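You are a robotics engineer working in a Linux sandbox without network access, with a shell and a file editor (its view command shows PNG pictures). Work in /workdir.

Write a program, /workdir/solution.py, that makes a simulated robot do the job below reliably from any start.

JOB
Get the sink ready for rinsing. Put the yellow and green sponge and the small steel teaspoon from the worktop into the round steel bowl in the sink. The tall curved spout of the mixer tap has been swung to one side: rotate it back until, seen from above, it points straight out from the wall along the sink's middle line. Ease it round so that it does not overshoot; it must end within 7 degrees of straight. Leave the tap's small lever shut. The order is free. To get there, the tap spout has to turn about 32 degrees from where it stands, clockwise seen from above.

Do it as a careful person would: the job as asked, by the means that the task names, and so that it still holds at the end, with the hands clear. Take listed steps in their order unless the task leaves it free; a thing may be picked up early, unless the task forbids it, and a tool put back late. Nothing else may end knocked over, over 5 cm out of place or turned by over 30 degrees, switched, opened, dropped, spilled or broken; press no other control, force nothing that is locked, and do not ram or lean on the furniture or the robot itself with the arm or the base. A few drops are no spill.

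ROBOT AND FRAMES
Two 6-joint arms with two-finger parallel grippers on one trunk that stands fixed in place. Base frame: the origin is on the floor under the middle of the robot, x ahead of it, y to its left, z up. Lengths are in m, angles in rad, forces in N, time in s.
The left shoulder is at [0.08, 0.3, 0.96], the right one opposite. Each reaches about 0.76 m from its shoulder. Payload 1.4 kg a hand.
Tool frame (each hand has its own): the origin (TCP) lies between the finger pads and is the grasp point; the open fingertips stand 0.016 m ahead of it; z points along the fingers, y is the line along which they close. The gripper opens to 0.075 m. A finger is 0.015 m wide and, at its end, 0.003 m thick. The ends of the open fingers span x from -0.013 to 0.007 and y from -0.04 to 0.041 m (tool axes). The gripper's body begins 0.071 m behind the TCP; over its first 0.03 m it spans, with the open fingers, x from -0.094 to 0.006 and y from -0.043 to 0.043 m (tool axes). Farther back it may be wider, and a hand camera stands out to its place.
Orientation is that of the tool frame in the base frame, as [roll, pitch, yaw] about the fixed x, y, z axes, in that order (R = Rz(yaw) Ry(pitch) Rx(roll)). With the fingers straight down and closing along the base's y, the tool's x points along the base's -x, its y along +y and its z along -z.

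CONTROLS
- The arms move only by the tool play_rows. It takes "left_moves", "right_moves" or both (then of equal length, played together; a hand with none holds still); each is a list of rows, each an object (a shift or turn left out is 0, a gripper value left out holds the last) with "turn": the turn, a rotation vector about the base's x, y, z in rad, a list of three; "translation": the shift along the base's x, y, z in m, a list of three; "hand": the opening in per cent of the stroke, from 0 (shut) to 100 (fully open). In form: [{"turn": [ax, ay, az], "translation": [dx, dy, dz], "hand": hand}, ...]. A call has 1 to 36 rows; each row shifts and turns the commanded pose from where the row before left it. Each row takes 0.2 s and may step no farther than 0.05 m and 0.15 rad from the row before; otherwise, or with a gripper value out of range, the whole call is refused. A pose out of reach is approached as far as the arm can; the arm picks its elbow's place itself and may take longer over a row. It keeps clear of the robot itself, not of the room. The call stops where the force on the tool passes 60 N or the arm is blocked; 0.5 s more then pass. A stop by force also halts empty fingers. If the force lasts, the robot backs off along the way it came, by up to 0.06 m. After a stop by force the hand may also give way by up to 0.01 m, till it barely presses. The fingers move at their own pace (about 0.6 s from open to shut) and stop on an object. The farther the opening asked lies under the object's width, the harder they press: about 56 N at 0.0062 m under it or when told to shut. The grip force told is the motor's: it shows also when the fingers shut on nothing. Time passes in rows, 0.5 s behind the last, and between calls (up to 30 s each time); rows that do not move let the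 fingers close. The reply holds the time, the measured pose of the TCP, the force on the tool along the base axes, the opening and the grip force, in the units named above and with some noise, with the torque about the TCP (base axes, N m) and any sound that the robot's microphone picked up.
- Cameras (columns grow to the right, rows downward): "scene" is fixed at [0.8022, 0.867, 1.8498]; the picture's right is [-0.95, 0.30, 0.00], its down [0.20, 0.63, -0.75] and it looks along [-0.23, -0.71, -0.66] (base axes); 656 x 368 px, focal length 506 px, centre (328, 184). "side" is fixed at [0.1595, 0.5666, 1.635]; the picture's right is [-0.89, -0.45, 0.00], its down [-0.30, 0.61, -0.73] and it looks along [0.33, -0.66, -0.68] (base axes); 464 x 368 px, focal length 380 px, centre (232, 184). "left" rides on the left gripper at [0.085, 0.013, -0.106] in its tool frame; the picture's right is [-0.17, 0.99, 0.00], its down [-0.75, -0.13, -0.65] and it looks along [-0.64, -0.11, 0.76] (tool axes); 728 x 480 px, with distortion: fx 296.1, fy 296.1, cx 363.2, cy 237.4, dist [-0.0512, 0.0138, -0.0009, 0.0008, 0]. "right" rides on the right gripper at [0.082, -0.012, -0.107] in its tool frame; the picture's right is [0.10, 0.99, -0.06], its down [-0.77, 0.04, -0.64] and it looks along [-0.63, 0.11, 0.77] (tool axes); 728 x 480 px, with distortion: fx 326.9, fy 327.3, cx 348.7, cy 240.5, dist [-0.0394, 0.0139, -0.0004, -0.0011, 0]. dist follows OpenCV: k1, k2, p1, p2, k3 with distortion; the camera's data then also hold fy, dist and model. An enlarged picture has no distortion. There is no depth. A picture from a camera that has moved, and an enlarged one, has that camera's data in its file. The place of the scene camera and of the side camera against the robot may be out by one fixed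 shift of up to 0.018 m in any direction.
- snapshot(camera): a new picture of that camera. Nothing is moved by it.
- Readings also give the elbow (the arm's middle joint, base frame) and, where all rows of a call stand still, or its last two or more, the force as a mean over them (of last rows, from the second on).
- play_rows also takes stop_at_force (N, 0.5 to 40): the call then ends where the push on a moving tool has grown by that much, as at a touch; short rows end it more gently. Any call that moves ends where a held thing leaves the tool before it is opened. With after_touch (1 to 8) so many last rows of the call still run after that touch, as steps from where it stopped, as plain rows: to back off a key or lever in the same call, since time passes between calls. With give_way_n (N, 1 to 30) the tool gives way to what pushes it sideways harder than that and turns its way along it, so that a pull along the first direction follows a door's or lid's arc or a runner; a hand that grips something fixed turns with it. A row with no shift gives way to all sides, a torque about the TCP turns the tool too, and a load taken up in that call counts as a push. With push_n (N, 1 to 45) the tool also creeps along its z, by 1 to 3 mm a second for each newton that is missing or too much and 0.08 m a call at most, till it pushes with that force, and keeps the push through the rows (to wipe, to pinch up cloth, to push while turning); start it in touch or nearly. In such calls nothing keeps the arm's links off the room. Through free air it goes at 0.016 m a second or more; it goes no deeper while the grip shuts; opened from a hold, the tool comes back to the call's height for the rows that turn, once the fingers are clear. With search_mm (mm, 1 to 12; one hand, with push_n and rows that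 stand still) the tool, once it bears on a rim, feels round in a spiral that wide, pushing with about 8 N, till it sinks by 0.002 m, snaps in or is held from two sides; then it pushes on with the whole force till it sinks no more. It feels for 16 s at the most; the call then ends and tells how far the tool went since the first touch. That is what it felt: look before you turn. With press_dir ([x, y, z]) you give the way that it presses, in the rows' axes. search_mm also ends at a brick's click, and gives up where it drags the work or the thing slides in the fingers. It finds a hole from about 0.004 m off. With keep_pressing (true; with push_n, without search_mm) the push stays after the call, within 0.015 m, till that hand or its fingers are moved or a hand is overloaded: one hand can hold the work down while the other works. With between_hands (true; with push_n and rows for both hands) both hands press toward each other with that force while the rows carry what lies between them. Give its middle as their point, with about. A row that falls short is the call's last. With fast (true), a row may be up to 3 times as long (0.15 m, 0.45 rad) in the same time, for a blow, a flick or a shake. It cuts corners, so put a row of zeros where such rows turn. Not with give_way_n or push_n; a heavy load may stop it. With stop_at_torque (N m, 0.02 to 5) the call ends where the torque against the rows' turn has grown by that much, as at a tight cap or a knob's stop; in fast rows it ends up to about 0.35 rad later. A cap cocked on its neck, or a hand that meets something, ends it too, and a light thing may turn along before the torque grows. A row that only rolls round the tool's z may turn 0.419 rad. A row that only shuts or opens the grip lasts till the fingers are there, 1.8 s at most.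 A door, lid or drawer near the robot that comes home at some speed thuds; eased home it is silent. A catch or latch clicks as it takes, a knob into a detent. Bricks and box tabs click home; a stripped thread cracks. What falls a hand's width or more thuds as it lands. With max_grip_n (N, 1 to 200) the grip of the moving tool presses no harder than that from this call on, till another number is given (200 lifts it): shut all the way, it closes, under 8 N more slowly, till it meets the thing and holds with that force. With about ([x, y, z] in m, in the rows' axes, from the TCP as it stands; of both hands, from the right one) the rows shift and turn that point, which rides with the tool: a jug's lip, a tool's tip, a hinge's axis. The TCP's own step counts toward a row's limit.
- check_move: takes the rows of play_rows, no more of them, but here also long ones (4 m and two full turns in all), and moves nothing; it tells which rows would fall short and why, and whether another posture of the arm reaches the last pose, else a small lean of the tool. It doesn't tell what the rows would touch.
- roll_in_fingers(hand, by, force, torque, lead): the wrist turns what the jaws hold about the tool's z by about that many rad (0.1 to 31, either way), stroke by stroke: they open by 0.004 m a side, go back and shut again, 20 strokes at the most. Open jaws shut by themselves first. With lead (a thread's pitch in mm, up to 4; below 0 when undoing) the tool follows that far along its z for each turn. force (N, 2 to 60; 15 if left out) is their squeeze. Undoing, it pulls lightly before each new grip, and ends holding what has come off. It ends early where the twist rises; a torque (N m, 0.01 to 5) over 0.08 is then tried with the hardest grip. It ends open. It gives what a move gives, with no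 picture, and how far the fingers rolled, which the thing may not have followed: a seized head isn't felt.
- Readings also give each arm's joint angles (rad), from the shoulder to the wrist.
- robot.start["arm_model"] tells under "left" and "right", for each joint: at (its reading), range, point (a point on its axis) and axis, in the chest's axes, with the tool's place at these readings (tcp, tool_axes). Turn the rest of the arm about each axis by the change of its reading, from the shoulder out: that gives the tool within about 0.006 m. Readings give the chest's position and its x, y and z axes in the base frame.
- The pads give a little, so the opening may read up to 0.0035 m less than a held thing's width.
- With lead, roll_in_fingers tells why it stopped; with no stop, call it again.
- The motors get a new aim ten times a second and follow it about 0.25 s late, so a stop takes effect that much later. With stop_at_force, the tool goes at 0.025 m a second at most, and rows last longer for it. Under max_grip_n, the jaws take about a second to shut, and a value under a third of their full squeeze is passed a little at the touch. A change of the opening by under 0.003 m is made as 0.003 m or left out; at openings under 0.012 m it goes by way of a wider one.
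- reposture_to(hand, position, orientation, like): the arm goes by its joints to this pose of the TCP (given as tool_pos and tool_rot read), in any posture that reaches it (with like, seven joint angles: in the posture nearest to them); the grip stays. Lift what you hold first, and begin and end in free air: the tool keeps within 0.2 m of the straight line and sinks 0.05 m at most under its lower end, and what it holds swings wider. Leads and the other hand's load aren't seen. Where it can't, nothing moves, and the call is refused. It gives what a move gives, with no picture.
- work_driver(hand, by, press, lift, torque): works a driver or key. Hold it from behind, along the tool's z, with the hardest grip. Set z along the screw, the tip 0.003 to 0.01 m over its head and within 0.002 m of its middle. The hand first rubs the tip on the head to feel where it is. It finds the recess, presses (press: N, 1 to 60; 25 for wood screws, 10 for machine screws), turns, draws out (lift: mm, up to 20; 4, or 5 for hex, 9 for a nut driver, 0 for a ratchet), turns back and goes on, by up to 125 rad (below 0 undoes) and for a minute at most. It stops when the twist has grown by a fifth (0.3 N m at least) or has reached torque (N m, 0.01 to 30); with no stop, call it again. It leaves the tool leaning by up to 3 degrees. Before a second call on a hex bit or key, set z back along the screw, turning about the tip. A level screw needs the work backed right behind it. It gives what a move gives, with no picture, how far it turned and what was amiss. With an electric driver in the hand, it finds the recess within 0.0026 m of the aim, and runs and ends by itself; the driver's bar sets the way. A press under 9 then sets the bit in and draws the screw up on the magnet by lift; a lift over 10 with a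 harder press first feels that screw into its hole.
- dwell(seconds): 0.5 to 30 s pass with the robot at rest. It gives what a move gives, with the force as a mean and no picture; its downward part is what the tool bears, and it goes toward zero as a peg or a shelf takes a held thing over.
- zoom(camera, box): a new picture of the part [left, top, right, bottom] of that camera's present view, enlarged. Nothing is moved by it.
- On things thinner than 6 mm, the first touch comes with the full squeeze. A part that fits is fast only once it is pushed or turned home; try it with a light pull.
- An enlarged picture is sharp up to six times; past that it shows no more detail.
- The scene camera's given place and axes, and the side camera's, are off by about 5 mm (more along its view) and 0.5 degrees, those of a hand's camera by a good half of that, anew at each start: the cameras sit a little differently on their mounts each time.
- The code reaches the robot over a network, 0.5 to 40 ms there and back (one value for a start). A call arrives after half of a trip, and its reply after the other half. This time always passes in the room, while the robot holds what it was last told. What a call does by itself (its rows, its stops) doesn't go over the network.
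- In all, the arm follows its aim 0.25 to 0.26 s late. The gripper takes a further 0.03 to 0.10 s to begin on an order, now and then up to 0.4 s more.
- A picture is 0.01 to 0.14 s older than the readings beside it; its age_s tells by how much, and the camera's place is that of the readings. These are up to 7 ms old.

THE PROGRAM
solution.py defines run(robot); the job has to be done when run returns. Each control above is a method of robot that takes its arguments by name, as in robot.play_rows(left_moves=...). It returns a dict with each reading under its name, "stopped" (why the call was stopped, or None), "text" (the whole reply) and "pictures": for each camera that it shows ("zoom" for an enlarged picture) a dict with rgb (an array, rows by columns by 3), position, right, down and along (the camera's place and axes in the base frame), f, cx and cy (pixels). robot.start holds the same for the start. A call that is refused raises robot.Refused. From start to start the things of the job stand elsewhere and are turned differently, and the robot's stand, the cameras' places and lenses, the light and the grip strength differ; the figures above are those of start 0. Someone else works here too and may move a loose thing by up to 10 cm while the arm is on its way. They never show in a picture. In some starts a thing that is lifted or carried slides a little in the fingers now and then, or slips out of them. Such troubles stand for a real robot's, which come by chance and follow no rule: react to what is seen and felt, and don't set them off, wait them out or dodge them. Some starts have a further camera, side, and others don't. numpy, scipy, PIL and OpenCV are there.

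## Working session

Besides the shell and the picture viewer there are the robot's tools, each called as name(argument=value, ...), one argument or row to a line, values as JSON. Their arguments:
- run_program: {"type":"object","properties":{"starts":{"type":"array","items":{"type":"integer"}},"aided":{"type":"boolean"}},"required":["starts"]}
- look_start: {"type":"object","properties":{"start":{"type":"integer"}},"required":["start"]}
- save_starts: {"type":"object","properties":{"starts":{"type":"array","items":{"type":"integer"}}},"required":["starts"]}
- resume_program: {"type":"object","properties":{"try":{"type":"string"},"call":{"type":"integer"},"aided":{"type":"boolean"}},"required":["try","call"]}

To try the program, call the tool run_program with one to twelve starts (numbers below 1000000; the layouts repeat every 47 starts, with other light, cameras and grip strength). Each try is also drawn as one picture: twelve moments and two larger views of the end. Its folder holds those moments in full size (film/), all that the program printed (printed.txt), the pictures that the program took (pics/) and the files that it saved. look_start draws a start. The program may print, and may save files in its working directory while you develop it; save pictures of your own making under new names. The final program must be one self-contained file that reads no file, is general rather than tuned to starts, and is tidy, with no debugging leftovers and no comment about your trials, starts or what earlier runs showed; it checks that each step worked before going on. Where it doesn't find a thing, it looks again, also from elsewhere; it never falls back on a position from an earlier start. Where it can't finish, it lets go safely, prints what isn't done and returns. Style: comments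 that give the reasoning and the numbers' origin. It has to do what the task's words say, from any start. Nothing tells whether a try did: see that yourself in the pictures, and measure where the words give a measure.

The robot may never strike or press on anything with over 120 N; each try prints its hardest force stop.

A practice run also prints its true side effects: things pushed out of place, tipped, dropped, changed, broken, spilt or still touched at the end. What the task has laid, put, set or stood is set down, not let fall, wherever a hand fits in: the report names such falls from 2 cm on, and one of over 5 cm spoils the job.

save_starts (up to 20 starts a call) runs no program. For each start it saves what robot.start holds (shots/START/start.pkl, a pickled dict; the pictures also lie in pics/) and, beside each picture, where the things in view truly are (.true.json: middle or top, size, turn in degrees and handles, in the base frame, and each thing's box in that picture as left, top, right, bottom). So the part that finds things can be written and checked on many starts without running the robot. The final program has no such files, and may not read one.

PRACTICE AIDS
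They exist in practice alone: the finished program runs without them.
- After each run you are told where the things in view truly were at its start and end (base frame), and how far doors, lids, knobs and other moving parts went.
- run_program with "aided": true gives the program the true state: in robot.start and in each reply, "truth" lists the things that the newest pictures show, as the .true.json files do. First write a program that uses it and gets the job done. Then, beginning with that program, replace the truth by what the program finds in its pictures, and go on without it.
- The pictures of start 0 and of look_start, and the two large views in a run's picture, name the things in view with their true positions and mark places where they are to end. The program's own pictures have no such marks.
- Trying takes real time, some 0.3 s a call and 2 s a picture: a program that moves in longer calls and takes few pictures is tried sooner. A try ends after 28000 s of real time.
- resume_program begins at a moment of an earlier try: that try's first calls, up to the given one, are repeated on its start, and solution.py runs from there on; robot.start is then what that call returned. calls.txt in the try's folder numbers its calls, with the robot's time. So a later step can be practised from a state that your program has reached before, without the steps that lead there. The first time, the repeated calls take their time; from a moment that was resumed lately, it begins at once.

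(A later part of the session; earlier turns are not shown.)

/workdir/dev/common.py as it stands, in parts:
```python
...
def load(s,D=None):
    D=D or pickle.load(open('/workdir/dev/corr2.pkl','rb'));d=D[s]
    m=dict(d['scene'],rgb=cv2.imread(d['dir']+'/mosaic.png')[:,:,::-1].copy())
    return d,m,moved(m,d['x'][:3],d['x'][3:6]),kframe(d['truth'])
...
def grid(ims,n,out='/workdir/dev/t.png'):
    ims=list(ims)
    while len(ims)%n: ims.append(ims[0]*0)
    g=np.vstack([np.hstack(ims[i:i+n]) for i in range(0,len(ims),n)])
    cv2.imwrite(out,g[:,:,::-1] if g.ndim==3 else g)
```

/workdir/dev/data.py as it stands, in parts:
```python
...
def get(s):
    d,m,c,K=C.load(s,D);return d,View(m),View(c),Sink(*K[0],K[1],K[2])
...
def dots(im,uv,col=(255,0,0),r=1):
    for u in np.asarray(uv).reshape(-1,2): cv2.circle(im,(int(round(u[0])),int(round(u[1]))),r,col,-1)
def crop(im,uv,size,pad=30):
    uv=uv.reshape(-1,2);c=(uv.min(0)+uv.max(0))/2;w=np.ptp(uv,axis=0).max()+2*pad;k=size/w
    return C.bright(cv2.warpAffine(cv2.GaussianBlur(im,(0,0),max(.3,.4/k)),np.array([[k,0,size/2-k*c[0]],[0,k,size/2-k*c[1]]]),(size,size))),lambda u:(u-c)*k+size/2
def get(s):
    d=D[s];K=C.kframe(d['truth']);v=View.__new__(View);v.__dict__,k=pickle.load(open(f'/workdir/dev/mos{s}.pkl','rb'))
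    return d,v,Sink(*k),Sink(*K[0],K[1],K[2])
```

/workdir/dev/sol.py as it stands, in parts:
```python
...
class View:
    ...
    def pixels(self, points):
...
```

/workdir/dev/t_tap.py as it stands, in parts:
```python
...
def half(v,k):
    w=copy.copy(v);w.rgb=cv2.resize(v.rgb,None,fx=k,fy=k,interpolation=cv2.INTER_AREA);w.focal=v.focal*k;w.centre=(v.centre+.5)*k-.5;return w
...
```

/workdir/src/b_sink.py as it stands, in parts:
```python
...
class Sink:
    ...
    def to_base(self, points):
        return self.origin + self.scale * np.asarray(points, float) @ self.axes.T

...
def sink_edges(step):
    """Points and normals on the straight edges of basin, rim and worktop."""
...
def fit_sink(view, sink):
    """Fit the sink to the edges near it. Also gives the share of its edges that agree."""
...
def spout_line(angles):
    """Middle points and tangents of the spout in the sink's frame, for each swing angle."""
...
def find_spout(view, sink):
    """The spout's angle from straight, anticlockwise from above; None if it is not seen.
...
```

```bash
cd /workdir && cat src/b_sink.py && cat dev/data.py dev/build.py dev/t_tap.py
```

```text
# ------------------------------------------------------- sink, bowl and tap spout

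# The sink's frame: origin on the worktop under the tap's axis, x toward the wall, y to
# the left. The sizes were measured in rectified pictures for a 0.9 m high worktop; the
# whole kitchen may be some percent larger or smaller, so its scale is fitted.
WORKTOP_HEIGHT, WALL, FRONT_EDGE, SIDE_WALL = 0.9, 0.07, -0.541, -0.92
BASIN = (-0.231, 0.182, 0.227, 0.045)      # middle in x, half sizes, corner radius
SINK_RIM = (-0.201, 0.25, 0.266, 0.018)
BASIN_FLOOR = -0.1675
# The bowl's wall as (radius, height over the basin's floor), from its middle to its lip.
BOWL_WALL = np.array([[0.0, 0.003], [0.055, 0.003], [0.087, 0.034], [0.107, 0.073],
                      [0.119, 0.123], [0.1275, 0.1235]])
# The spout: a riser, a half circle, and a short piece that points down.
SPOUT_REACH, SPOUT_BEND, SPOUT_MOUTH, SPOUT_RADIUS = 0.187, 0.252, 0.2, 0.011


class Sink:
    def __init__(self, x, y, height, yaw, scale):
        self.origin, self.yaw, self.scale = np.array([x, y, height]), yaw, scale
        self.height, self.axes = height, about("z", yaw)

    def to_base(self, points):
        return self.origin + self.scale * np.asarray(points, float) @ self.axes.T

    def from_base(self, points):
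        return (points - self.origin) @ self.axes / self.scale


def outside_of(shape, points):
    """Signed distance from a rounded rectangle, seen from above."""
    middle, half_x, half_y, radius = shape
    x = np.abs(points[..., 0] - middle) - half_x + radius
    y = np.abs(points[..., 1]) - half_y + radius
    return np.hypot(np.maximum(x, 0), np.maximum(y, 0)) + np.minimum(np.maximum(x, y), 0) - radius


def sink_edges(step):
    """Points and normals on the straight edges of basin, rim and worktop."""
    lines = [[(x, -0.6, 0), (x, 0.3, 0)] for x in (WALL, FRONT_EDGE)]
    for middle, half_x, half_y, radius in (BASIN, SINK_RIM):
        for side in (-1, 1):
            lines.append([(middle + side * half_x, end * (half_y - radius), 0) for end in (-1, 1)])
            lines.append([(middle + end * (half_x - radius), side * half_y, 0) for end in (-1, 1)])
    points = [chain(line, step) for line in lines]
    normals = [np.tile(np.cross(UP, unit(row[-1] - row[0])), (len(row), 1)) for row in points]
    return np.vstack(points), np.vstack(normals)


def search_sink(view):
    """Slide the sink's edges over a top view of the room, at every turn and size."""
    cell, reach = 0.006, 165
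    ground = xyz(np.arange(-0.7, 2.2, cell)[None], np.arange(-1.8, 2.1, cell)[:, None],
                 WORKTOP_HEIGHT)
    slope = gradient(blurred(view.sample(ground, blurred(brightness(view.rgb), 0.8)), 0.7))
    slope *= ndimage.binary_erosion(view.shows(ground), iterations=4)[..., None]
    # An edge counts by its direction: a faint one (2 % a cell) nearly as much as a glaring one.
    slope /= np.sqrt((slope ** 2).sum(-1, keepdims=True) + 0.02 ** 2)
    points, normals = sink_edges(0.03)
    rows, columns = np.array(ground.shape[:2]) - 2 * reach
    best = (-np.inf,)
    for yaw in np.radians(np.arange(-60, 61, 1.5)):
        axes = about("z", yaw).astype(np.float32)
        across_x = blurred((slope @ axes[:2, 0]) ** 4 - (slope @ axes[:2, 1]) ** 4, 0.7)
        for scale in np.arange(0.86, 1.2, 0.025):
            votes = np.zeros((rows, columns), np.float32)
            cells = np.rint(scale * points @ axes.T / cell).astype(int) + reach
            for (column, row, _), normal in zip(cells, normals):
                count = np.add if abs(normal[0]) > 0.5 else np.subtract
                count(votes, across_x[row:row + rows, column:column + columns], out=votes)
            _, most, _, (column, row) = cv2.minMaxLoc(votes)
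            if most > best[0]:
                best = (most, ground[row + reach, column + reach], yaw, scale)
    _, origin, yaw, apparent = best
    # A larger kitchen is also higher, hence nearer: that splits apparent size into both.
    eye = view.position[2]
    scale = apparent * eye / (eye + WORKTOP_HEIGHT * (apparent - 1))
    return Sink(*view.cast(origin, WORKTOP_HEIGHT * scale), yaw, scale)


def fit_sink(view, sink):
    """Fit the sink to the edges near it. Also gives the share of its edges that agree."""
    points, normals = sink_edges(0.03)
    along = np.cross(normals, UP)[:, None, None] * np.linspace(-0.015, 0.015, 31)[:, None]
    image = brightness(view.rgb)
    for reach in (0.014, 0.007):
        offsets = np.arange(-reach, reach, 0.0005)
        strips = sink.to_base((points[:, None] + normals[:, None] * offsets[:, None])[:, :, None]
                              + along)
        values = view.sample(strips.reshape(len(points), -1, 3), image).reshape(strips.shape[:3])
        seen = values.min((1, 2)) > np.log(12.5)
        # The mean along the edge cancels the speckle.
        steps = np.abs(ndimage.gaussian_filter1d(values.mean(2), 1.5, axis=1, order=1))
        found = sink.to_base(points + normals * offsets[steps.argmax(1), None])

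        def misses(guess):
            trial = Sink(guess[0], guess[1], sink.height, guess[2], guess[3])
            return ((trial.from_base(found) - points) * normals).sum(-1)[seen]

        if seen.sum() < 30:
            return sink, 0.0
        fit = least_squares(misses, [*sink.origin[:2], sink.yaw, sink.scale],
                            loss="cauchy", f_scale=0.002)
        sink = Sink(fit.x[0], fit.x[1], sink.height, fit.x[2], fit.x[3])
    return sink, np.mean(np.abs(fit.fun) < 0.002)


def edge_field(view, near, smoothing):
    """Edge directions, blurred over some metres at a point. 4 % contrast counts half."""
    sigma = max(smoothing * view.pixels_per_metre(near), 0.7)
    slope = gradient(blurred(brightness(view.rgb), sigma))
    return slope / np.sqrt((slope ** 2).sum(-1, keepdims=True) + (0.016 / sigma) ** 2)


def edge_support(view, field, points, tangents):
    """+1 where an edge of the picture runs along the tangent, -1 where it crosses it."""
    pixels = view.pixels(points)
    along = unit(view.pixels(points + 0.001 * tangents) - pixels)
    slope = lookup(field, pixels)
    return (slope ** 2).sum(-1) - 2 * (slope * along).sum(-1) ** 2


def find_bowl(view, sink):
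    """The middle of the bowl's foot, from the ring of its lip; None if there is none."""
    angles = np.linspace(0, 2 * np.pi, 120, endpoint=False)
    spokes = xyz(np.cos(angles), np.sin(angles), 0)
    (inner, _), (outer, lip) = BOWL_WALL[-2:]

    def scorer(smoothing):
        field = edge_field(view, sink.to_base([BASIN[0], 0, 0]), smoothing)

        def score(places):
            middles = xyz(*places.T, BASIN_FLOOR + lip)[:, None]
            return sum(edge_support(view, field, sink.to_base(middles + radius * spokes),
                                    np.cross(UP, spokes) @ sink.axes.T).mean(1)
                       for radius in (inner, outer)) / 2
        return score

    places = combinations(np.arange(-0.33, -0.13, 0.003), np.arange(-0.14, 0.14, 0.003))
    place, support = best_on_grids(scorer(0.001), places[scorer(0.002)(places).argmax()],
                                   [0.0015, 0.0015], 2)
    return (sink.to_base([*place, BASIN_FLOOR]) if support > 0.2 else None), support


def spout_line(angles):
    """Middle points and tangents of the spout in the sink's frame, for each swing angle."""
    radius, bow = SPOUT_REACH / 2, np.linspace(0, np.pi, 50)
    points = np.vstack([
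        xyz(0, 0, np.arange(0.1, SPOUT_BEND, 0.006)),
        xyz(radius * (np.cos(bow) - 1), 0, SPOUT_BEND + radius * np.sin(bow)),
        xyz(-SPOUT_REACH, 0, np.linspace(SPOUT_BEND, SPOUT_MOUTH, 10)[1:])])
    swung = flipped(about("z", angles))
    return points @ swung, unit(np.gradient(points, axis=0)) @ swung


def find_spout(view, sink):
    """The spout's angle from straight, anticlockwise from above; None if it is not seen.

    Chrome mirrors the room in streaks that run along the tube, so the edges inside the
    tube count as well as its outline.
    """
    def scorer(smoothing, lanes):
        field = edge_field(view, sink.to_base([-0.1, 0, SPOUT_BEND]), smoothing)

        def score(guesses):
            points, tangents = spout_line(guesses[:, 0])
            # The second parameter is a shift across the picture: it takes up the sink's error.
            points = sink.to_base(points) + guesses[:, 1, None, None] * view.axes[:, 0]
            tangents = tangents @ sink.axes.T
            across = unit(np.cross(tangents, points - view.position)) * SPOUT_RADIUS * sink.scale
            return sum(weight * edge_support(view, field, points + side * lane * across,
                                             tangents).mean(1)
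                       for lane, weight in lanes for side in (-1, 1))
        return score

    guesses = combinations(np.radians(np.arange(-62, 62, 0.5)), np.arange(-2, 3) * 0.002)
    rough = scorer(0.0012, [(0.15, 0.1), (0.45, 0.1), (0.75, 0.1), (1, 0.2), (1.5, -0.2)])
    fine = scorer(0.0007, [(0.5, 0.1), (0.75, 0.1), (1, 0.3), (1.3, -0.2)])
    best, support = best_on_grids(fine, guesses[rough(guesses).argmax()], [0.015, 0.001], 3)
    return best, support
import build,pickle,time,sys
from sol import *
import common as C
np.set_printoptions(precision=1,suppress=True,linewidth=200)
D=pickle.load(open('/workdir/dev/corr2.pkl','rb'))
def get(s):
    d,m,c,K=C.load(s,D);return d,View(m),View(c),Sink(*K[0],K[1],K[2])
def getlog(s): return pickle.load(open(D[s]['dir']+'/log.pkl','rb'))
def dots(im,uv,col=(255,0,0),r=1):
    for u in np.asarray(uv).reshape(-1,2): cv2.circle(im,(int(round(u[0])),int(round(u[1]))),r,col,-1)
def crop(im,uv,size,pad=30):
    uv=uv.reshape(-1,2);c=(uv.min(0)+uv.max(0))/2;w=np.ptp(uv,axis=0).max()+2*pad;k=size/w
    return C.bright(cv2.warpAffine(cv2.GaussianBlur(im,(0,0),max(.3,.4/k)),np.array([[k,0,size/2-k*c[0]],[0,k,size/2-k*c[1]]]),(size,size))),lambda u:(u-c)*k+size/2
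def get(s):
    d=D[s];K=C.kframe(d['truth']);v=View.__new__(View);v.__dict__,k=pickle.load(open(f'/workdir/dev/mos{s}.pkl','rb'))
    return d,v,Sink(*k),Sink(*K[0],K[1],K[2])
import glob,sys
parts=[open(f).read().strip('\n') for f in sorted(glob.glob('/workdir/src/*.py'))]
open('/workdir/dev/sol.py','w').write('\n\n\n'.join(parts)+'\n')
from data import *
def half(v,k):
    w=copy.copy(v);w.rgb=cv2.resize(v.rgb,None,fx=k,fy=k,interpolation=cv2.INTER_AREA);w.focal=v.focal*k;w.centre=(v.centre+.5)*k-.5;return w
if __name__=='__main__':
  for s in D:
    d,v,k,T=get(s);v=half(v,.6);t=time.time();k,ag=fit_sink(v,k)
    b,sb=find_bowl(v,k);a,sa=find_spout(v,k)
    print(s,'%.2f'%ag,(k.origin-T.origin)*1e3,(k.from_base(b)-T.from_base(np.array(d['truth']['steel mixing bowl']['centre'])))[:2]*1e3,'%.2f  ang %.1f shift %.1f %.2f  %.1fs'%(sb,np.degrees(a[0]),a[1]*1e3,sa,time.time()-t))
```

```bash
cd /workdir && cat dev/fitmodel.py dev/reg1.py dev/cal0.py dev/collect.py
```

```text
from data import *
np.set_printoptions(precision=4)
names='wall front b0 b1 by r0 r1 ry zb zr bend mouth rad rin rout zrim'.split()
m0=np.array([.07,-.541,-.413,-.049,.227,-.452,.048,.264,0,0.002,.252,.2,.0115,.119,.1275,-.044])
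def edges(m,eye,b):
    wall,front,b0,b1,by,r0,r1,ry,zb,zr,bend,mouth,rad,rin,rout,zrim=m;P=[];N=[];Tn=[];G=[]
    def add(p,n,t,g): P.append(p);N.append(n+0*p);Tn.append(t+0*p);G.extend([g]*len(p))
    u=np.linspace(-1,1,14);X,Y=np.eye(3)[:2]
    for g,(x,y,z) in enumerate(((wall,u*.45-.15,0),(front,u*.45-.15,0),(b0,u*.17,zb),(b1,u*.17,zb),(r0,u*.24,zr),(r1,u*.24,zr))): add(xyz(x,y,z),X,Y,g)
    for sg in(-1,1): add(xyz(-.238+u*.13,sg*by,zb),Y,X,7+sg);add(xyz(-.21+u*.22,sg*ry,zr),Y,X,8+sg)
    t=np.linspace(0,np.pi,20);R=.0936;A=about('z',np.radians(32)).T
    c=np.vstack([xyz(0,0,np.linspace(.11,.24,8)),xyz(-R+R*np.cos(t),0,bend+R*np.sin(t)),xyz(-2*R,0,np.linspace(.225,.245,3))])@A
    tt=np.vstack([np.tile(UP,(8,1)),xyz(-np.sin(t),0,np.cos(t)),np.tile(-UP,(3,1))])@A;n=unit(np.cross(tt,c-eye))
    for sg in(-1,1): add(c+sg*rad*n,n*sg,tt*.4,10)
    a=np.linspace(0,2*np.pi,30,endpoint=False);n=xyz(np.cos(a),np.sin(a),0)
    for r in(rout,): add(n*r+[b[0],b[1],zrim],n,np.cross(n,UP)*.4,11)
    return np.vstack(P),np.vstack(N),np.vstack(Tn),np.array(G)
S=[]
for s in D:
    d,v,k,T=get(s);v=v.posed(k.from_base(v.position),k.axes.T@v.axes)
    S.append(dict(s=s,v=v,im=brightness(v.rgb),b=T.from_base(np.array(d['truth']['steel mixing bowl']['centre'])),x=np.zeros(6),T=T))
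def cam(e,x): return e['v'].posed(turned(x[3:])@e['v'].position+x[:3],turned(x[3:])@e['v'].axes)
def res(e,x,m):
    v=cam(e,x);P=edges(m,v.position,e['b'])[0]
    return np.r_[(((v.pixels(P)-e['f'])*e['n']).sum(1)/v.pixels_per_metre(P)*1e3)[e['ok']],x[3:]/.01]
m=m0.copy()
for it,reach in enumerate((.009,.007,.005,.003,.003,.002,.002)):
    for e in S:
        v=cam(e,e['x']);P,N,Tn,G=edges(m,v.position,e['b']);o=np.arange(-reach,reach,.0003)
        st=P[:,None,None]+N[:,None,None]*o[:,None,None]+Tn[:,None,None]*np.linspace(-.012,.012,25)[:,None]
        val=v.sample(st.reshape(len(P),-1,3),e['im']).reshape(st.shape[:3]);e['ok']=val.min((1,2))>np.log(12.5)
        g=np.abs(ndimage.gaussian_filter1d(val.mean(2),1.5,axis=1,order=1))
        e['f']=v.pixels(P+N*o[g.argmax(1),None]);t=unit(v.pixels(P+Tn*.001)-v.pixels(P));e['n']=t[:,::-1]*[1,-1]
    def full(z): return np.concatenate([res(e,z[len(m)+6*i:len(m)+6*i+6],z[:len(m)]) for i,e in enumerate(S)]+[(z[:len(m)]-m0)/.01])
    z=np.concatenate([m]+[e['x'] for e in S])
    for gn in range(3):
        r=full(z);J=np.zeros((len(r),len(z)));rows=np.cumsum([0]+[e['ok'].sum()+3 for e in S])
        for j in range(len(m)): dz=z.copy();dz[j]+=1e-5;J[:,j]=(full(dz)-r)/1e-5
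        for j in range(6):
            dz=z.copy();dz[len(m)+j::6]+=1e-5;c=(full(dz)-r)/1e-5
            for i in range(len(S)): J[rows[i]:rows[i+1],len(m)+6*i+j]=c[rows[i]:rows[i+1]]
        st=0*z
        for _ in range(8):
            w=1/(1+((r+J@st)/(reach*300))**2);st=-np.linalg.solve(J.T@(J*w[:,None]),J.T@(w*r))
        z+=st
    m=z[:len(m)]
    for i,e in enumerate(S): e['x']=z[len(m)+6*i:len(m)+6*i+6]
print(dict(zip(names,m.round(4).tolist())))
out={}
for e in S:
    v=cam(e,e['x']);T=e['T'];out[e['s']]=(T.to_base(v.position),T.axes@v.axes);raw=get(e['s'])[1]
    print(e['s'],'%.2f'%np.median(np.abs(res(e,e['x'],m))),((out[e['s']][0]-raw.position)*1e3).round(1),np.degrees(turn_of(out[e['s']][1]@raw.axes.T)).round(2))
pickle.dump(out,open('truecams.pkl','wb'))
# collect correspondences scene px <-> hand px for every hand view
from reg0 import *
import glob
out={}
for f in sorted(glob.glob('/workdir/runs/00[56]_*')):
    log=pickle.load(open(f+'/log.pkl','rb'));m=mosaic(log);hz=log['truth']['teaspoon']['foot_top_z'][0]
    cv2.imwrite(f+'/mosaic.png',m['rgb'][:,:,::-1]);V=[]
    for h,r,p in log['hand']:
        c=np.array(r[h+'_tool_pos']);res=.0006;g=np.arange(-330,330)*res
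        X=np.stack(np.broadcast_arrays(c[0]+g[None],c[1]+g[:,None],hz),-1)
        A,su=ortho(m,X);a=hp(A);p1=dict(p)
        try:
          for it,S in enumerate((80,12,4)):
            B,uv=ortho(p1,X);b=hp(B);P=[];U=[]
            for y in range(105,556,25):
                for x in range(105,556,25):
                    t=b[y-24:y+24,x-24:x+24]
                    if B[y-24:y+24,x-24:x+24].max(2).min()==0: continue
                    n=cv2.matchTemplate(a[y-24-S:y+24+S,x-24-S:x+24+S],t,cv2.TM_CCOEFF_NORMED);_,v,_,l=cv2.minMaxLoc(n)
                    if v>(.42,.5,.6)[it] and 0<min(l) and max(l)<2*S:
                        i,j=l;sub=lambda a,b,c:.5*(a-c)/(a-2*b+c)
                        P.append(X[y+j-S,x+i-S]+res*np.array([sub(*n[j,i-1:i+2]),sub(*n[j-1:j+2,i]),0]));U.append(uv[y,x])
            P=np.array(P);U=np.array(U)
            if it==0:
                K=np.array([[p['f'],0,p['cx']],[0,p['fy'],p['cy']],[0,0,1]])
                _,mk=cv2.findHomography(cv2.undistortPoints(U[:,None],K,p['dist'])[:,0],P[:,:2]*1000,cv2.RANSAC,2.0,maxIters=20000);mk=mk[:,0]>0;P=P[mk];U=U[mk]
            def cam(x):
                R=camR(p)@RV(x[3:]).T;return dict(p,position=c+x[:3]+RV(x[3:])@(p['position']-c),right=R[0],down=R[1],along=R[2])
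            o=least_squares(lambda x:(proj(cam(x),P)-U).ravel(),np.zeros(6),loss='soft_l1');o=least_squares(lambda x:(proj(cam(x),P)-U).ravel(),o.x,loss='cauchy');p1=cam(o.x)
        except Exception as e: print('fail',f,h);continue
        e=np.linalg.norm(o.fun.reshape(-1,2),axis=1);k=e<1
        if k.sum()>30: V.append(dict(h=h,p=c,R=rot(r[h+'_tool_rot']),cam={a:b for a,b in p.items() if a!='rgb'},U=U[k],S=proj(m,P[k])))
    print(f,len(V),len(log['hand']))
    out[int(f.split('start')[1])]=dict(dir=f,views=V,scene={a:b for a,b in m.items() if a!='rgb'},truth=log['truth'],hz=hz)
pickle.dump(out,open('/workdir/dev/corr.pkl','wb'))
from reg0 import *
D=pickle.load(open('/workdir/dev/corr.pkl','rb'))
def moved(p,t,r):
    R=camR(p)@RV(r).T;return dict(p,position=p['position']+t,right=R[0],down=R[1],along=R[2])
def onplane(p,uv,z):
    d=np.stack([(uv[...,0]+.5-p['cx'])/p['f'],(uv[...,1]+.5-p['cy'])/p['f'],1+0*uv[...,0]],-1)@camR(p)
    return p['position']+d*((z-p['position'][2])/d[...,2:])
d2=np.radians
for s,d in D.items():
    V=d['views'];n=len(V)
    sig=np.r_[[.012]*3,[d2(.4)]*3,.03,np.tile(np.r_[d2([.7,.7,.7,3,2,3]),[.002]*3,[d2(.3)]*3],2),np.tile(d2([.15]*6),n)]
    def res(u):
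        x=u*sig;sc=moved(d['scene'],x[:3],x[3:6]);r=[u]
        for i,v in enumerate(V):
            a=x[7:19] if v['h']=='left' else x[19:31]
            q=ik(v['h'],v['p'],v['R']);p,R=fk(v['h'],q+a[:6]+x[31+6*i:37+6*i])
            c=v['cam'];Rc=camR(c)@v['R']@RV(a[9:]).T@R.T
            cam=dict(c,position=p+R@(v['R'].T@(c['position']-v['p'])+a[6:9]),right=Rc[0],down=Rc[1],along=Rc[2])
            k=slice(None,None,max(1,len(v['U'])//30))
            r.append((proj(cam,onplane(sc,v['S'][k],.91+x[6]))-v['U'][k]).ravel()/.3)
        return np.concatenate(r)
    o=least_squares(res,np.zeros(len(sig)),method='lm',max_nfev=1500);x=o.x*sig
    print(s,'rms %.2f dh %.1f'%(o.fun[len(sig):].std()*.3,(x[6]+.91-d['hz'])*1e3),'cam',x[:3]*1e3,np.degrees(x[3:6]),'play',np.degrees(x[31:].reshape(-1,6).std(0)))
    for a in (x[7:19],x[19:31]): print('      ',np.degrees(a[:6]),a[6:9]*1e3,np.degrees(a[9:]))
    d['x']=x
pickle.dump(D,open('/workdir/dev/corr2.pkl','wb'))
import numpy as np, pickle, sys
sys.path.insert(0,'/workdir/dev')
from kin import *
def run(robot):
    S={'r':robot.start}
    cmd={h:(np.array(robot.start[h+'_tool_pos']),rot(robot.start[h+'_tool_rot'])) for h in BASE}
    def play(h,poses):
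        rows=[]
        for p,R in poses:
            rows.append({'translation':(p-cmd[h][0]).tolist(),'turn':rv(R@cmd[h][1].T).tolist()});cmd[h]=(p,R)
        rows+=[{},{}]
        for i in range(0,len(rows),36):
            S['r']=robot.play_rows(**{h+'_moves':rows[i:i+36]})
            if S['r']['stopped'] or 'reach' in S['r']['text']: print('STOP',h,S['r']['stopped'],[(k,v) for k,v in S['r'].items() if 'reach' in k])
    def goq(h,q):
        q0=ik(h,*cmd[h]);n=int(np.abs(q-q0).max()/0.06)+1
        play(h,[fk(h,q0+t*(q-q0)) for t in np.linspace(0,1,n+1)[1:]])
    def line(h,p,R):
        p0,R0=cmd[h];v=rv(R@R0.T);n=int(max(np.linalg.norm(p-p0)/0.02,np.linalg.norm(v)/0.1))+1
        play(h,[(p0+t*(p-p0),RV(v*t)@R0) for t in np.linspace(0,1,n+1)[1:]])
    T={t['name']:t for t in robot.start['truth']}
    hz=T['teaspoon']['foot_top_z'][0]
    PARK=np.array([0,-0.8,2.2,1.1,0,0])
    for h in BASE:
        p,R=cmd[h]
        if p[2]<1.0: line(h,np.array([p[0],p[1],1.02]),RV([0,-0.5 if p[0]>0.35 else -0.1,0])@R)
        goq(h,PARK)
    log={'truth':T,'zoom':[],'hand':[],'side':[]}
    log['scene']=robot.snapshot(camera='scene')['pictures']['scene']
    for y in range(6):
        for x in range(6): log['zoom'].append(robot.zoom(camera='scene',box=[x*109,y*61,x*109+111,y*61+63])['pictures']['zoom'])
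    for h in ('right','left'):
      for name,back in (('sponge',0.0),('teaspoon',0.09)):
        c=np.array(T[name]['centre']);c[2]=hz
        v=c-BASE[h];a=np.arctan2(v[1],v[0]);r=min(np.hypot(*v[:2])-back,0.55)
        c[:2]=BASE[h][:2]+r*np.array([np.cos(a),np.sin(a)])
        for dz,tilt,roll in [(0.12,0.65,0),(0.08,0.4,1.2),(0.08,0.4,-1.2),(0.12,0.65,0)][:4 if name=='teaspoon' else 3]:
            q=ik(h,c+[0,0,dz],tool(a,tilt,roll))
            if (q<LO+.02).any() or (q>HI-.02).any(): continue
            goq(h,q)
            log['hand'].append((h,S['r'],robot.snapshot(camera=h)['pictures'][h]))
      goq(h,PARK)
    pickle.dump(log,open('log.pkl','wb'))
```

```bash
cd /workdir && cat dev/common.py dev/remos.py dev/summ.py dev/tile.py; python3 -c "
import json
for t in json.load(open('shots/0/pics/000_scene.true.json')) if True else []: print(t)
" ; ls shots/0 shots/0/pics; ls runs/006_start1 runs/006_start1/film
```

```text
from reg0 import *
def moved(p,t,r):
    R=camR(p)@RV(r).T;return dict(p,position=p['position']+t,right=R[0],down=R[1],along=R[2])
def onplane(p,uv,z):
    uv=np.asarray(uv,float)
    d=np.stack([(uv[...,0]+.5-p['cx'])/p['f'],(uv[...,1]+.5-p['cy'])/p['f'],1+0*uv[...,0]],-1)@camR(p)
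    return p['position']+d*((z-p['position'][2])/d[...,2:])
def kframe(T):
    sp=T['tap spout'];pv=np.array(sp['pivot']);hd=np.array(sp['handles'][0]);h=T['teaspoon']['foot_top_z'][0]
    v=hd-pv;yaw=np.arctan2(-v[1],-v[0])-np.radians(sp['now'])
    sc=(sp['centre'][2]-T['steel mixing bowl']['foot_top_z'][0])/0.4357
    return np.array([pv[0],pv[1],h]),yaw,sc
def k2w(K,X): return K[0]+K[2]*np.asarray(X)@RV([0,0,K[1]]).T
def w2k(K,X): return (np.asarray(X)-K[0])@RV([0,0,K[1]])/K[2]
def load(s,D=None):
    D=D or pickle.load(open('/workdir/dev/corr2.pkl','rb'));d=D[s]
    m=dict(d['scene'],rgb=cv2.imread(d['dir']+'/mosaic.png')[:,:,::-1].copy())
    return d,m,moved(m,d['x'][:3],d['x'][3:6]),kframe(d['truth'])
def bright(im): return np.clip(im*(125/np.median(im[im>0])),0,255).astype(np.uint8)
def grid(ims,n,out='/workdir/dev/t.png'):
    ims=list(ims)
    while len(ims)%n: ims.append(ims[0]*0)
    g=np.vstack([np.hstack(ims[i:i+n]) for i in range(0,len(ims),n)])
    cv2.imwrite(out,g[:,:,::-1] if g.ndim==3 else g)
from data import *
for s in D:
    log=getlog(s);v=stitched(View(log['scene']),[View(z) for z in log['zoom']]);k=fit_sink(v,search_sink(View(log['scene'])))[0]
    pickle.dump((v.__dict__,(*k.origin,k.yaw,k.scale)),open(f'/workdir/dev/mos{s}.pkl','wb'))
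import pickle,json,sys,glob,os
import numpy as np
def truth(s):
    T={}
    for f in sorted(glob.glob(f'/workdir/shots/{s}/pics/*.true.json')):
        for t in json.load(open(f))['things']: T.setdefault(t['name'],t)
    return T
if __name__=='__main__':
  names={}
  for s in sorted(int(x) for x in os.listdir('shots')):
    d=pickle.load(open(f'shots/{s}/start.pkl','rb'));T=truth(s)
    for n in T: names[n]=names.get(n,0)+1
    print('--',s,list(d['pictures']),'scene',d['pictures']['scene']['position'],d['pictures']['scene']['along'],d['pictures']['scene']['f'],d['pictures']['scene']['rgb'].shape,'L',d['left_tool_pos'],'R',d['right_tool_pos'])
    for n in ['sponge','teaspoon','steel mixing bowl','tap spout','tap lever']:
        t=T.get(n)
        if t: print('   ',n,{k:v for k,v in t.items() if k not in('name','box','moves','shut_open')})
        else: print('   ',n,None)
  print(names)
import sys,cv2,numpy as np
out=sys.argv[1]; n=int(sys.argv[2]); sc=float(sys.argv[3]); ims=[cv2.imread(f) for f in sys.argv[4:]]
H=max(i.shape[0] for i in ims);W=max(i.shape[1] for i in ims)
res=[]
for f,i in zip(sys.argv[4:],ims):
    c=np.zeros((H,W,3),np.uint8);c[:i.shape[0],:i.shape[1]]=i
    c=cv2.resize(c,None,fx=sc,fy=sc,interpolation=cv2.INTER_AREA)
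    p=f.split('/'); cv2.putText(c,(p[1] if len(p)>2 else '')+' '+p[-1][:-4],(3,12),0,0.4,(0,255,255),1);res.append(c)
while len(res)%n: res.append(res[0]*0)
cv2.imwrite(out,np.vstack([np.hstack(res[i:i+n]) for i in range(0,len(res),n)]))
time_s
things
shots/0:
pics
start.pkl

shots/0/pics:
000_left.json
000_left.png
000_left.true.json
000_right.json
000_right.png
000_right.true.json
000_scene.json
000_scene.png
000_scene.true.json
000_side.json
000_side.png
000_side.true.json
runs/006_start1:
calls.txt
film
film.png
log.pkl
mosaic.png
pics
printed.txt
solution.py

runs/006_start1/film:
00_0s.png
01_8s.png
02_17s.png
03_25s.png
04_30s.png
05_43s.png
06_60s.png
07_72s.png
08_78s.png
09_91s.png
10_103s.png
11_103s.png
```

View /workdir/dev/m1.png

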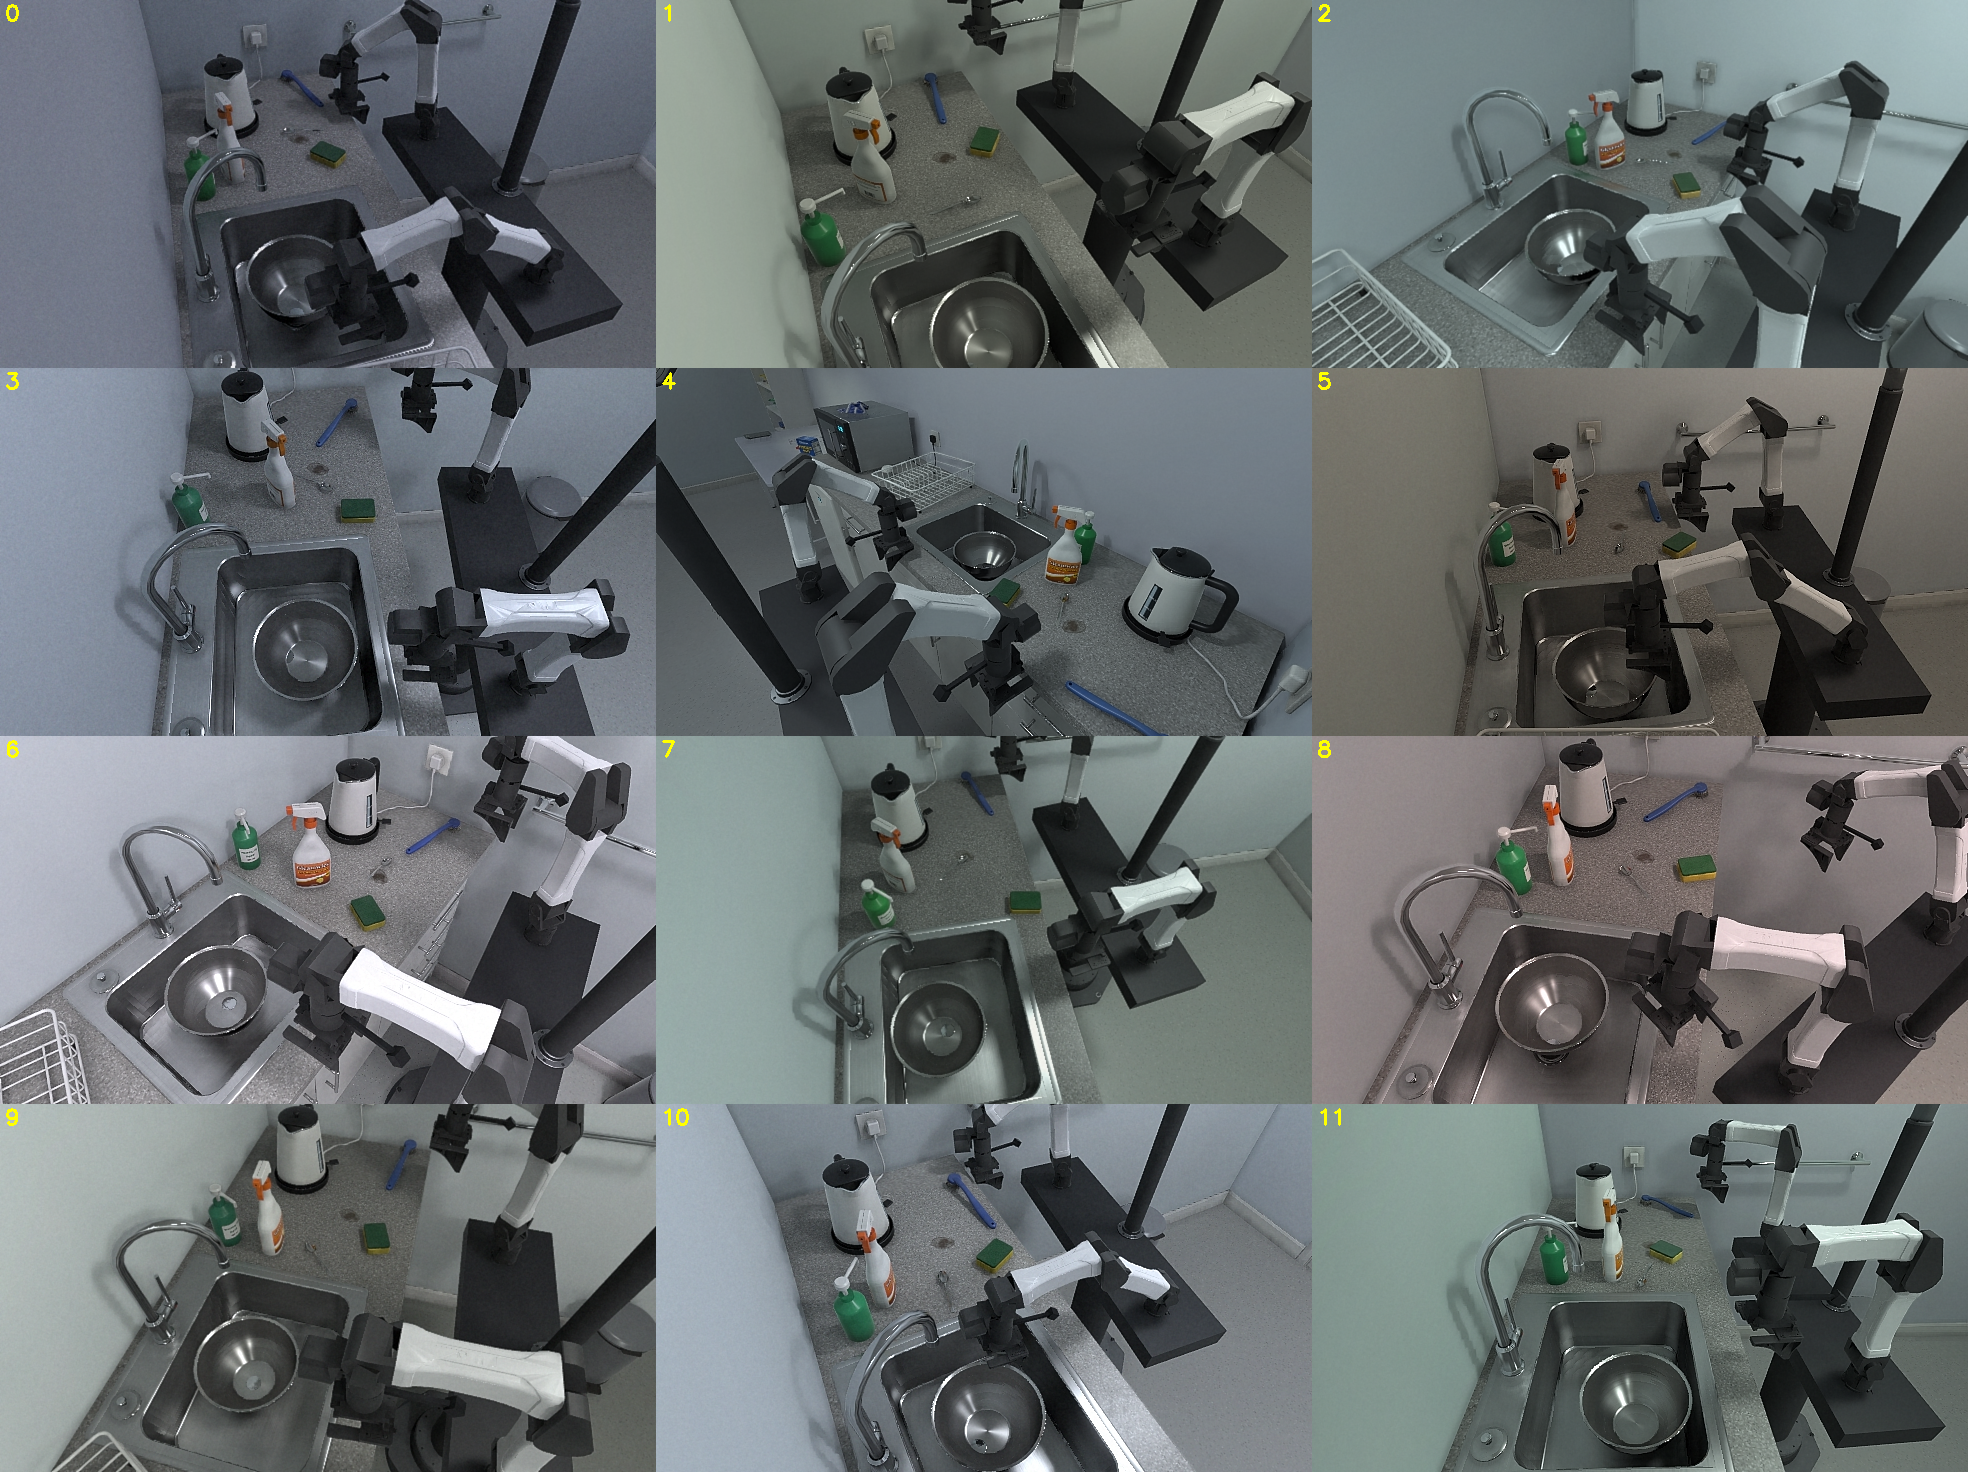

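```bash
cd /workdir/dev && cat > o5.py <<'EOF'
from data import *
from t_tap import half
TC=pickle.load(open('truecams.pkl','rb'))
ims=[]
for s in (4,20,0,13):
    d,v,k,T=get(s);v=half(v,.6);k,ag=fit_sink(v,k);a,sa=find_spout(v,k)
    P=k.to_base(spout_line(np.array(a[0]))[0]);E=k.to_base(sink_edges(.03)[0][62:])
    uv=v.pixels(np.vstack([P,k.origin]));im,f=crop(v.rgb,uv,480);dots(im,f(uv));ims.append(im)
    uv=v.pixels(E);im,f=crop(v.rgb,uv,480);dots(im,f(uv));ims.append(im)
C.grid(ims,4)
EOF
python3 o5.py && python3 fitmodel.py
```

```text
{'wall': 0.0707, 'front': -0.5417, 'b0': -0.4136, 'b1': -0.0491, 'by': 0.2268, 'r0': -0.4511, 'r1': 0.0489, 'ry': 0.2659, 'zb': -0.0001, 'zr': 0.0019, 'bend': 0.2524, 'mouth': 0.2, 'rad': 0.011, 'rin': 0.119, 'rout': 0.1278, 'zrim': -0.0434}
0 0.25 [-9.8  4.7 -3.8] [ 0.5   0.36 -0.13]
4 0.23 [-14.3 -10.8   9. ] [-0.03  0.35 -0.07]
7 0.27 [  3.5 -11.    6.8] [-0.22  0.53  0.07]
8 0.24 [ 3.4 -0.4 -5.8] [-0.01 -0.02 -0.16]
1 0.19 [ 2.2 12.  -3.8] [-0.18 -0.11 -0.13]
13 0.73 [15.5 19.3 15.1] [0.23 0.4  0.32]
15 0.25 [ 6.6  0.2 -1. ] [-0.32 -0.   -0.52]
17 0.32 [-4.3 -4.1 -3.3] [-0.37 -0.31 -0.  ]
19 0.32 [ 6.6 -4.8 -2.1] [-0.47 -0.35 -0.11]
2 0.31 [ 9.9  2.2 -8.1] [ 0.18 -0.2   0.2 ]
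20 0.32 [8.1 8.7 4.2] [ 0.37 -0.43 -0.3 ]
22 0.22 [  2.6   6.4 -10.5] [ 0.41  0.03 -1.07]
23 0.17 [ 5.  -4.8  4.6] [0.3  0.17 0.12]
25 0.27 [-8.6  7.   1.4] [-0.11  0.15 -0.38]
27 0.29 [ 5.1  8.9 -2.1] [ 0.08 -0.69 -0.38]
5 0.21 [-6.4  9.6 -1.9] [-0.12 -0.08  0.38]
```

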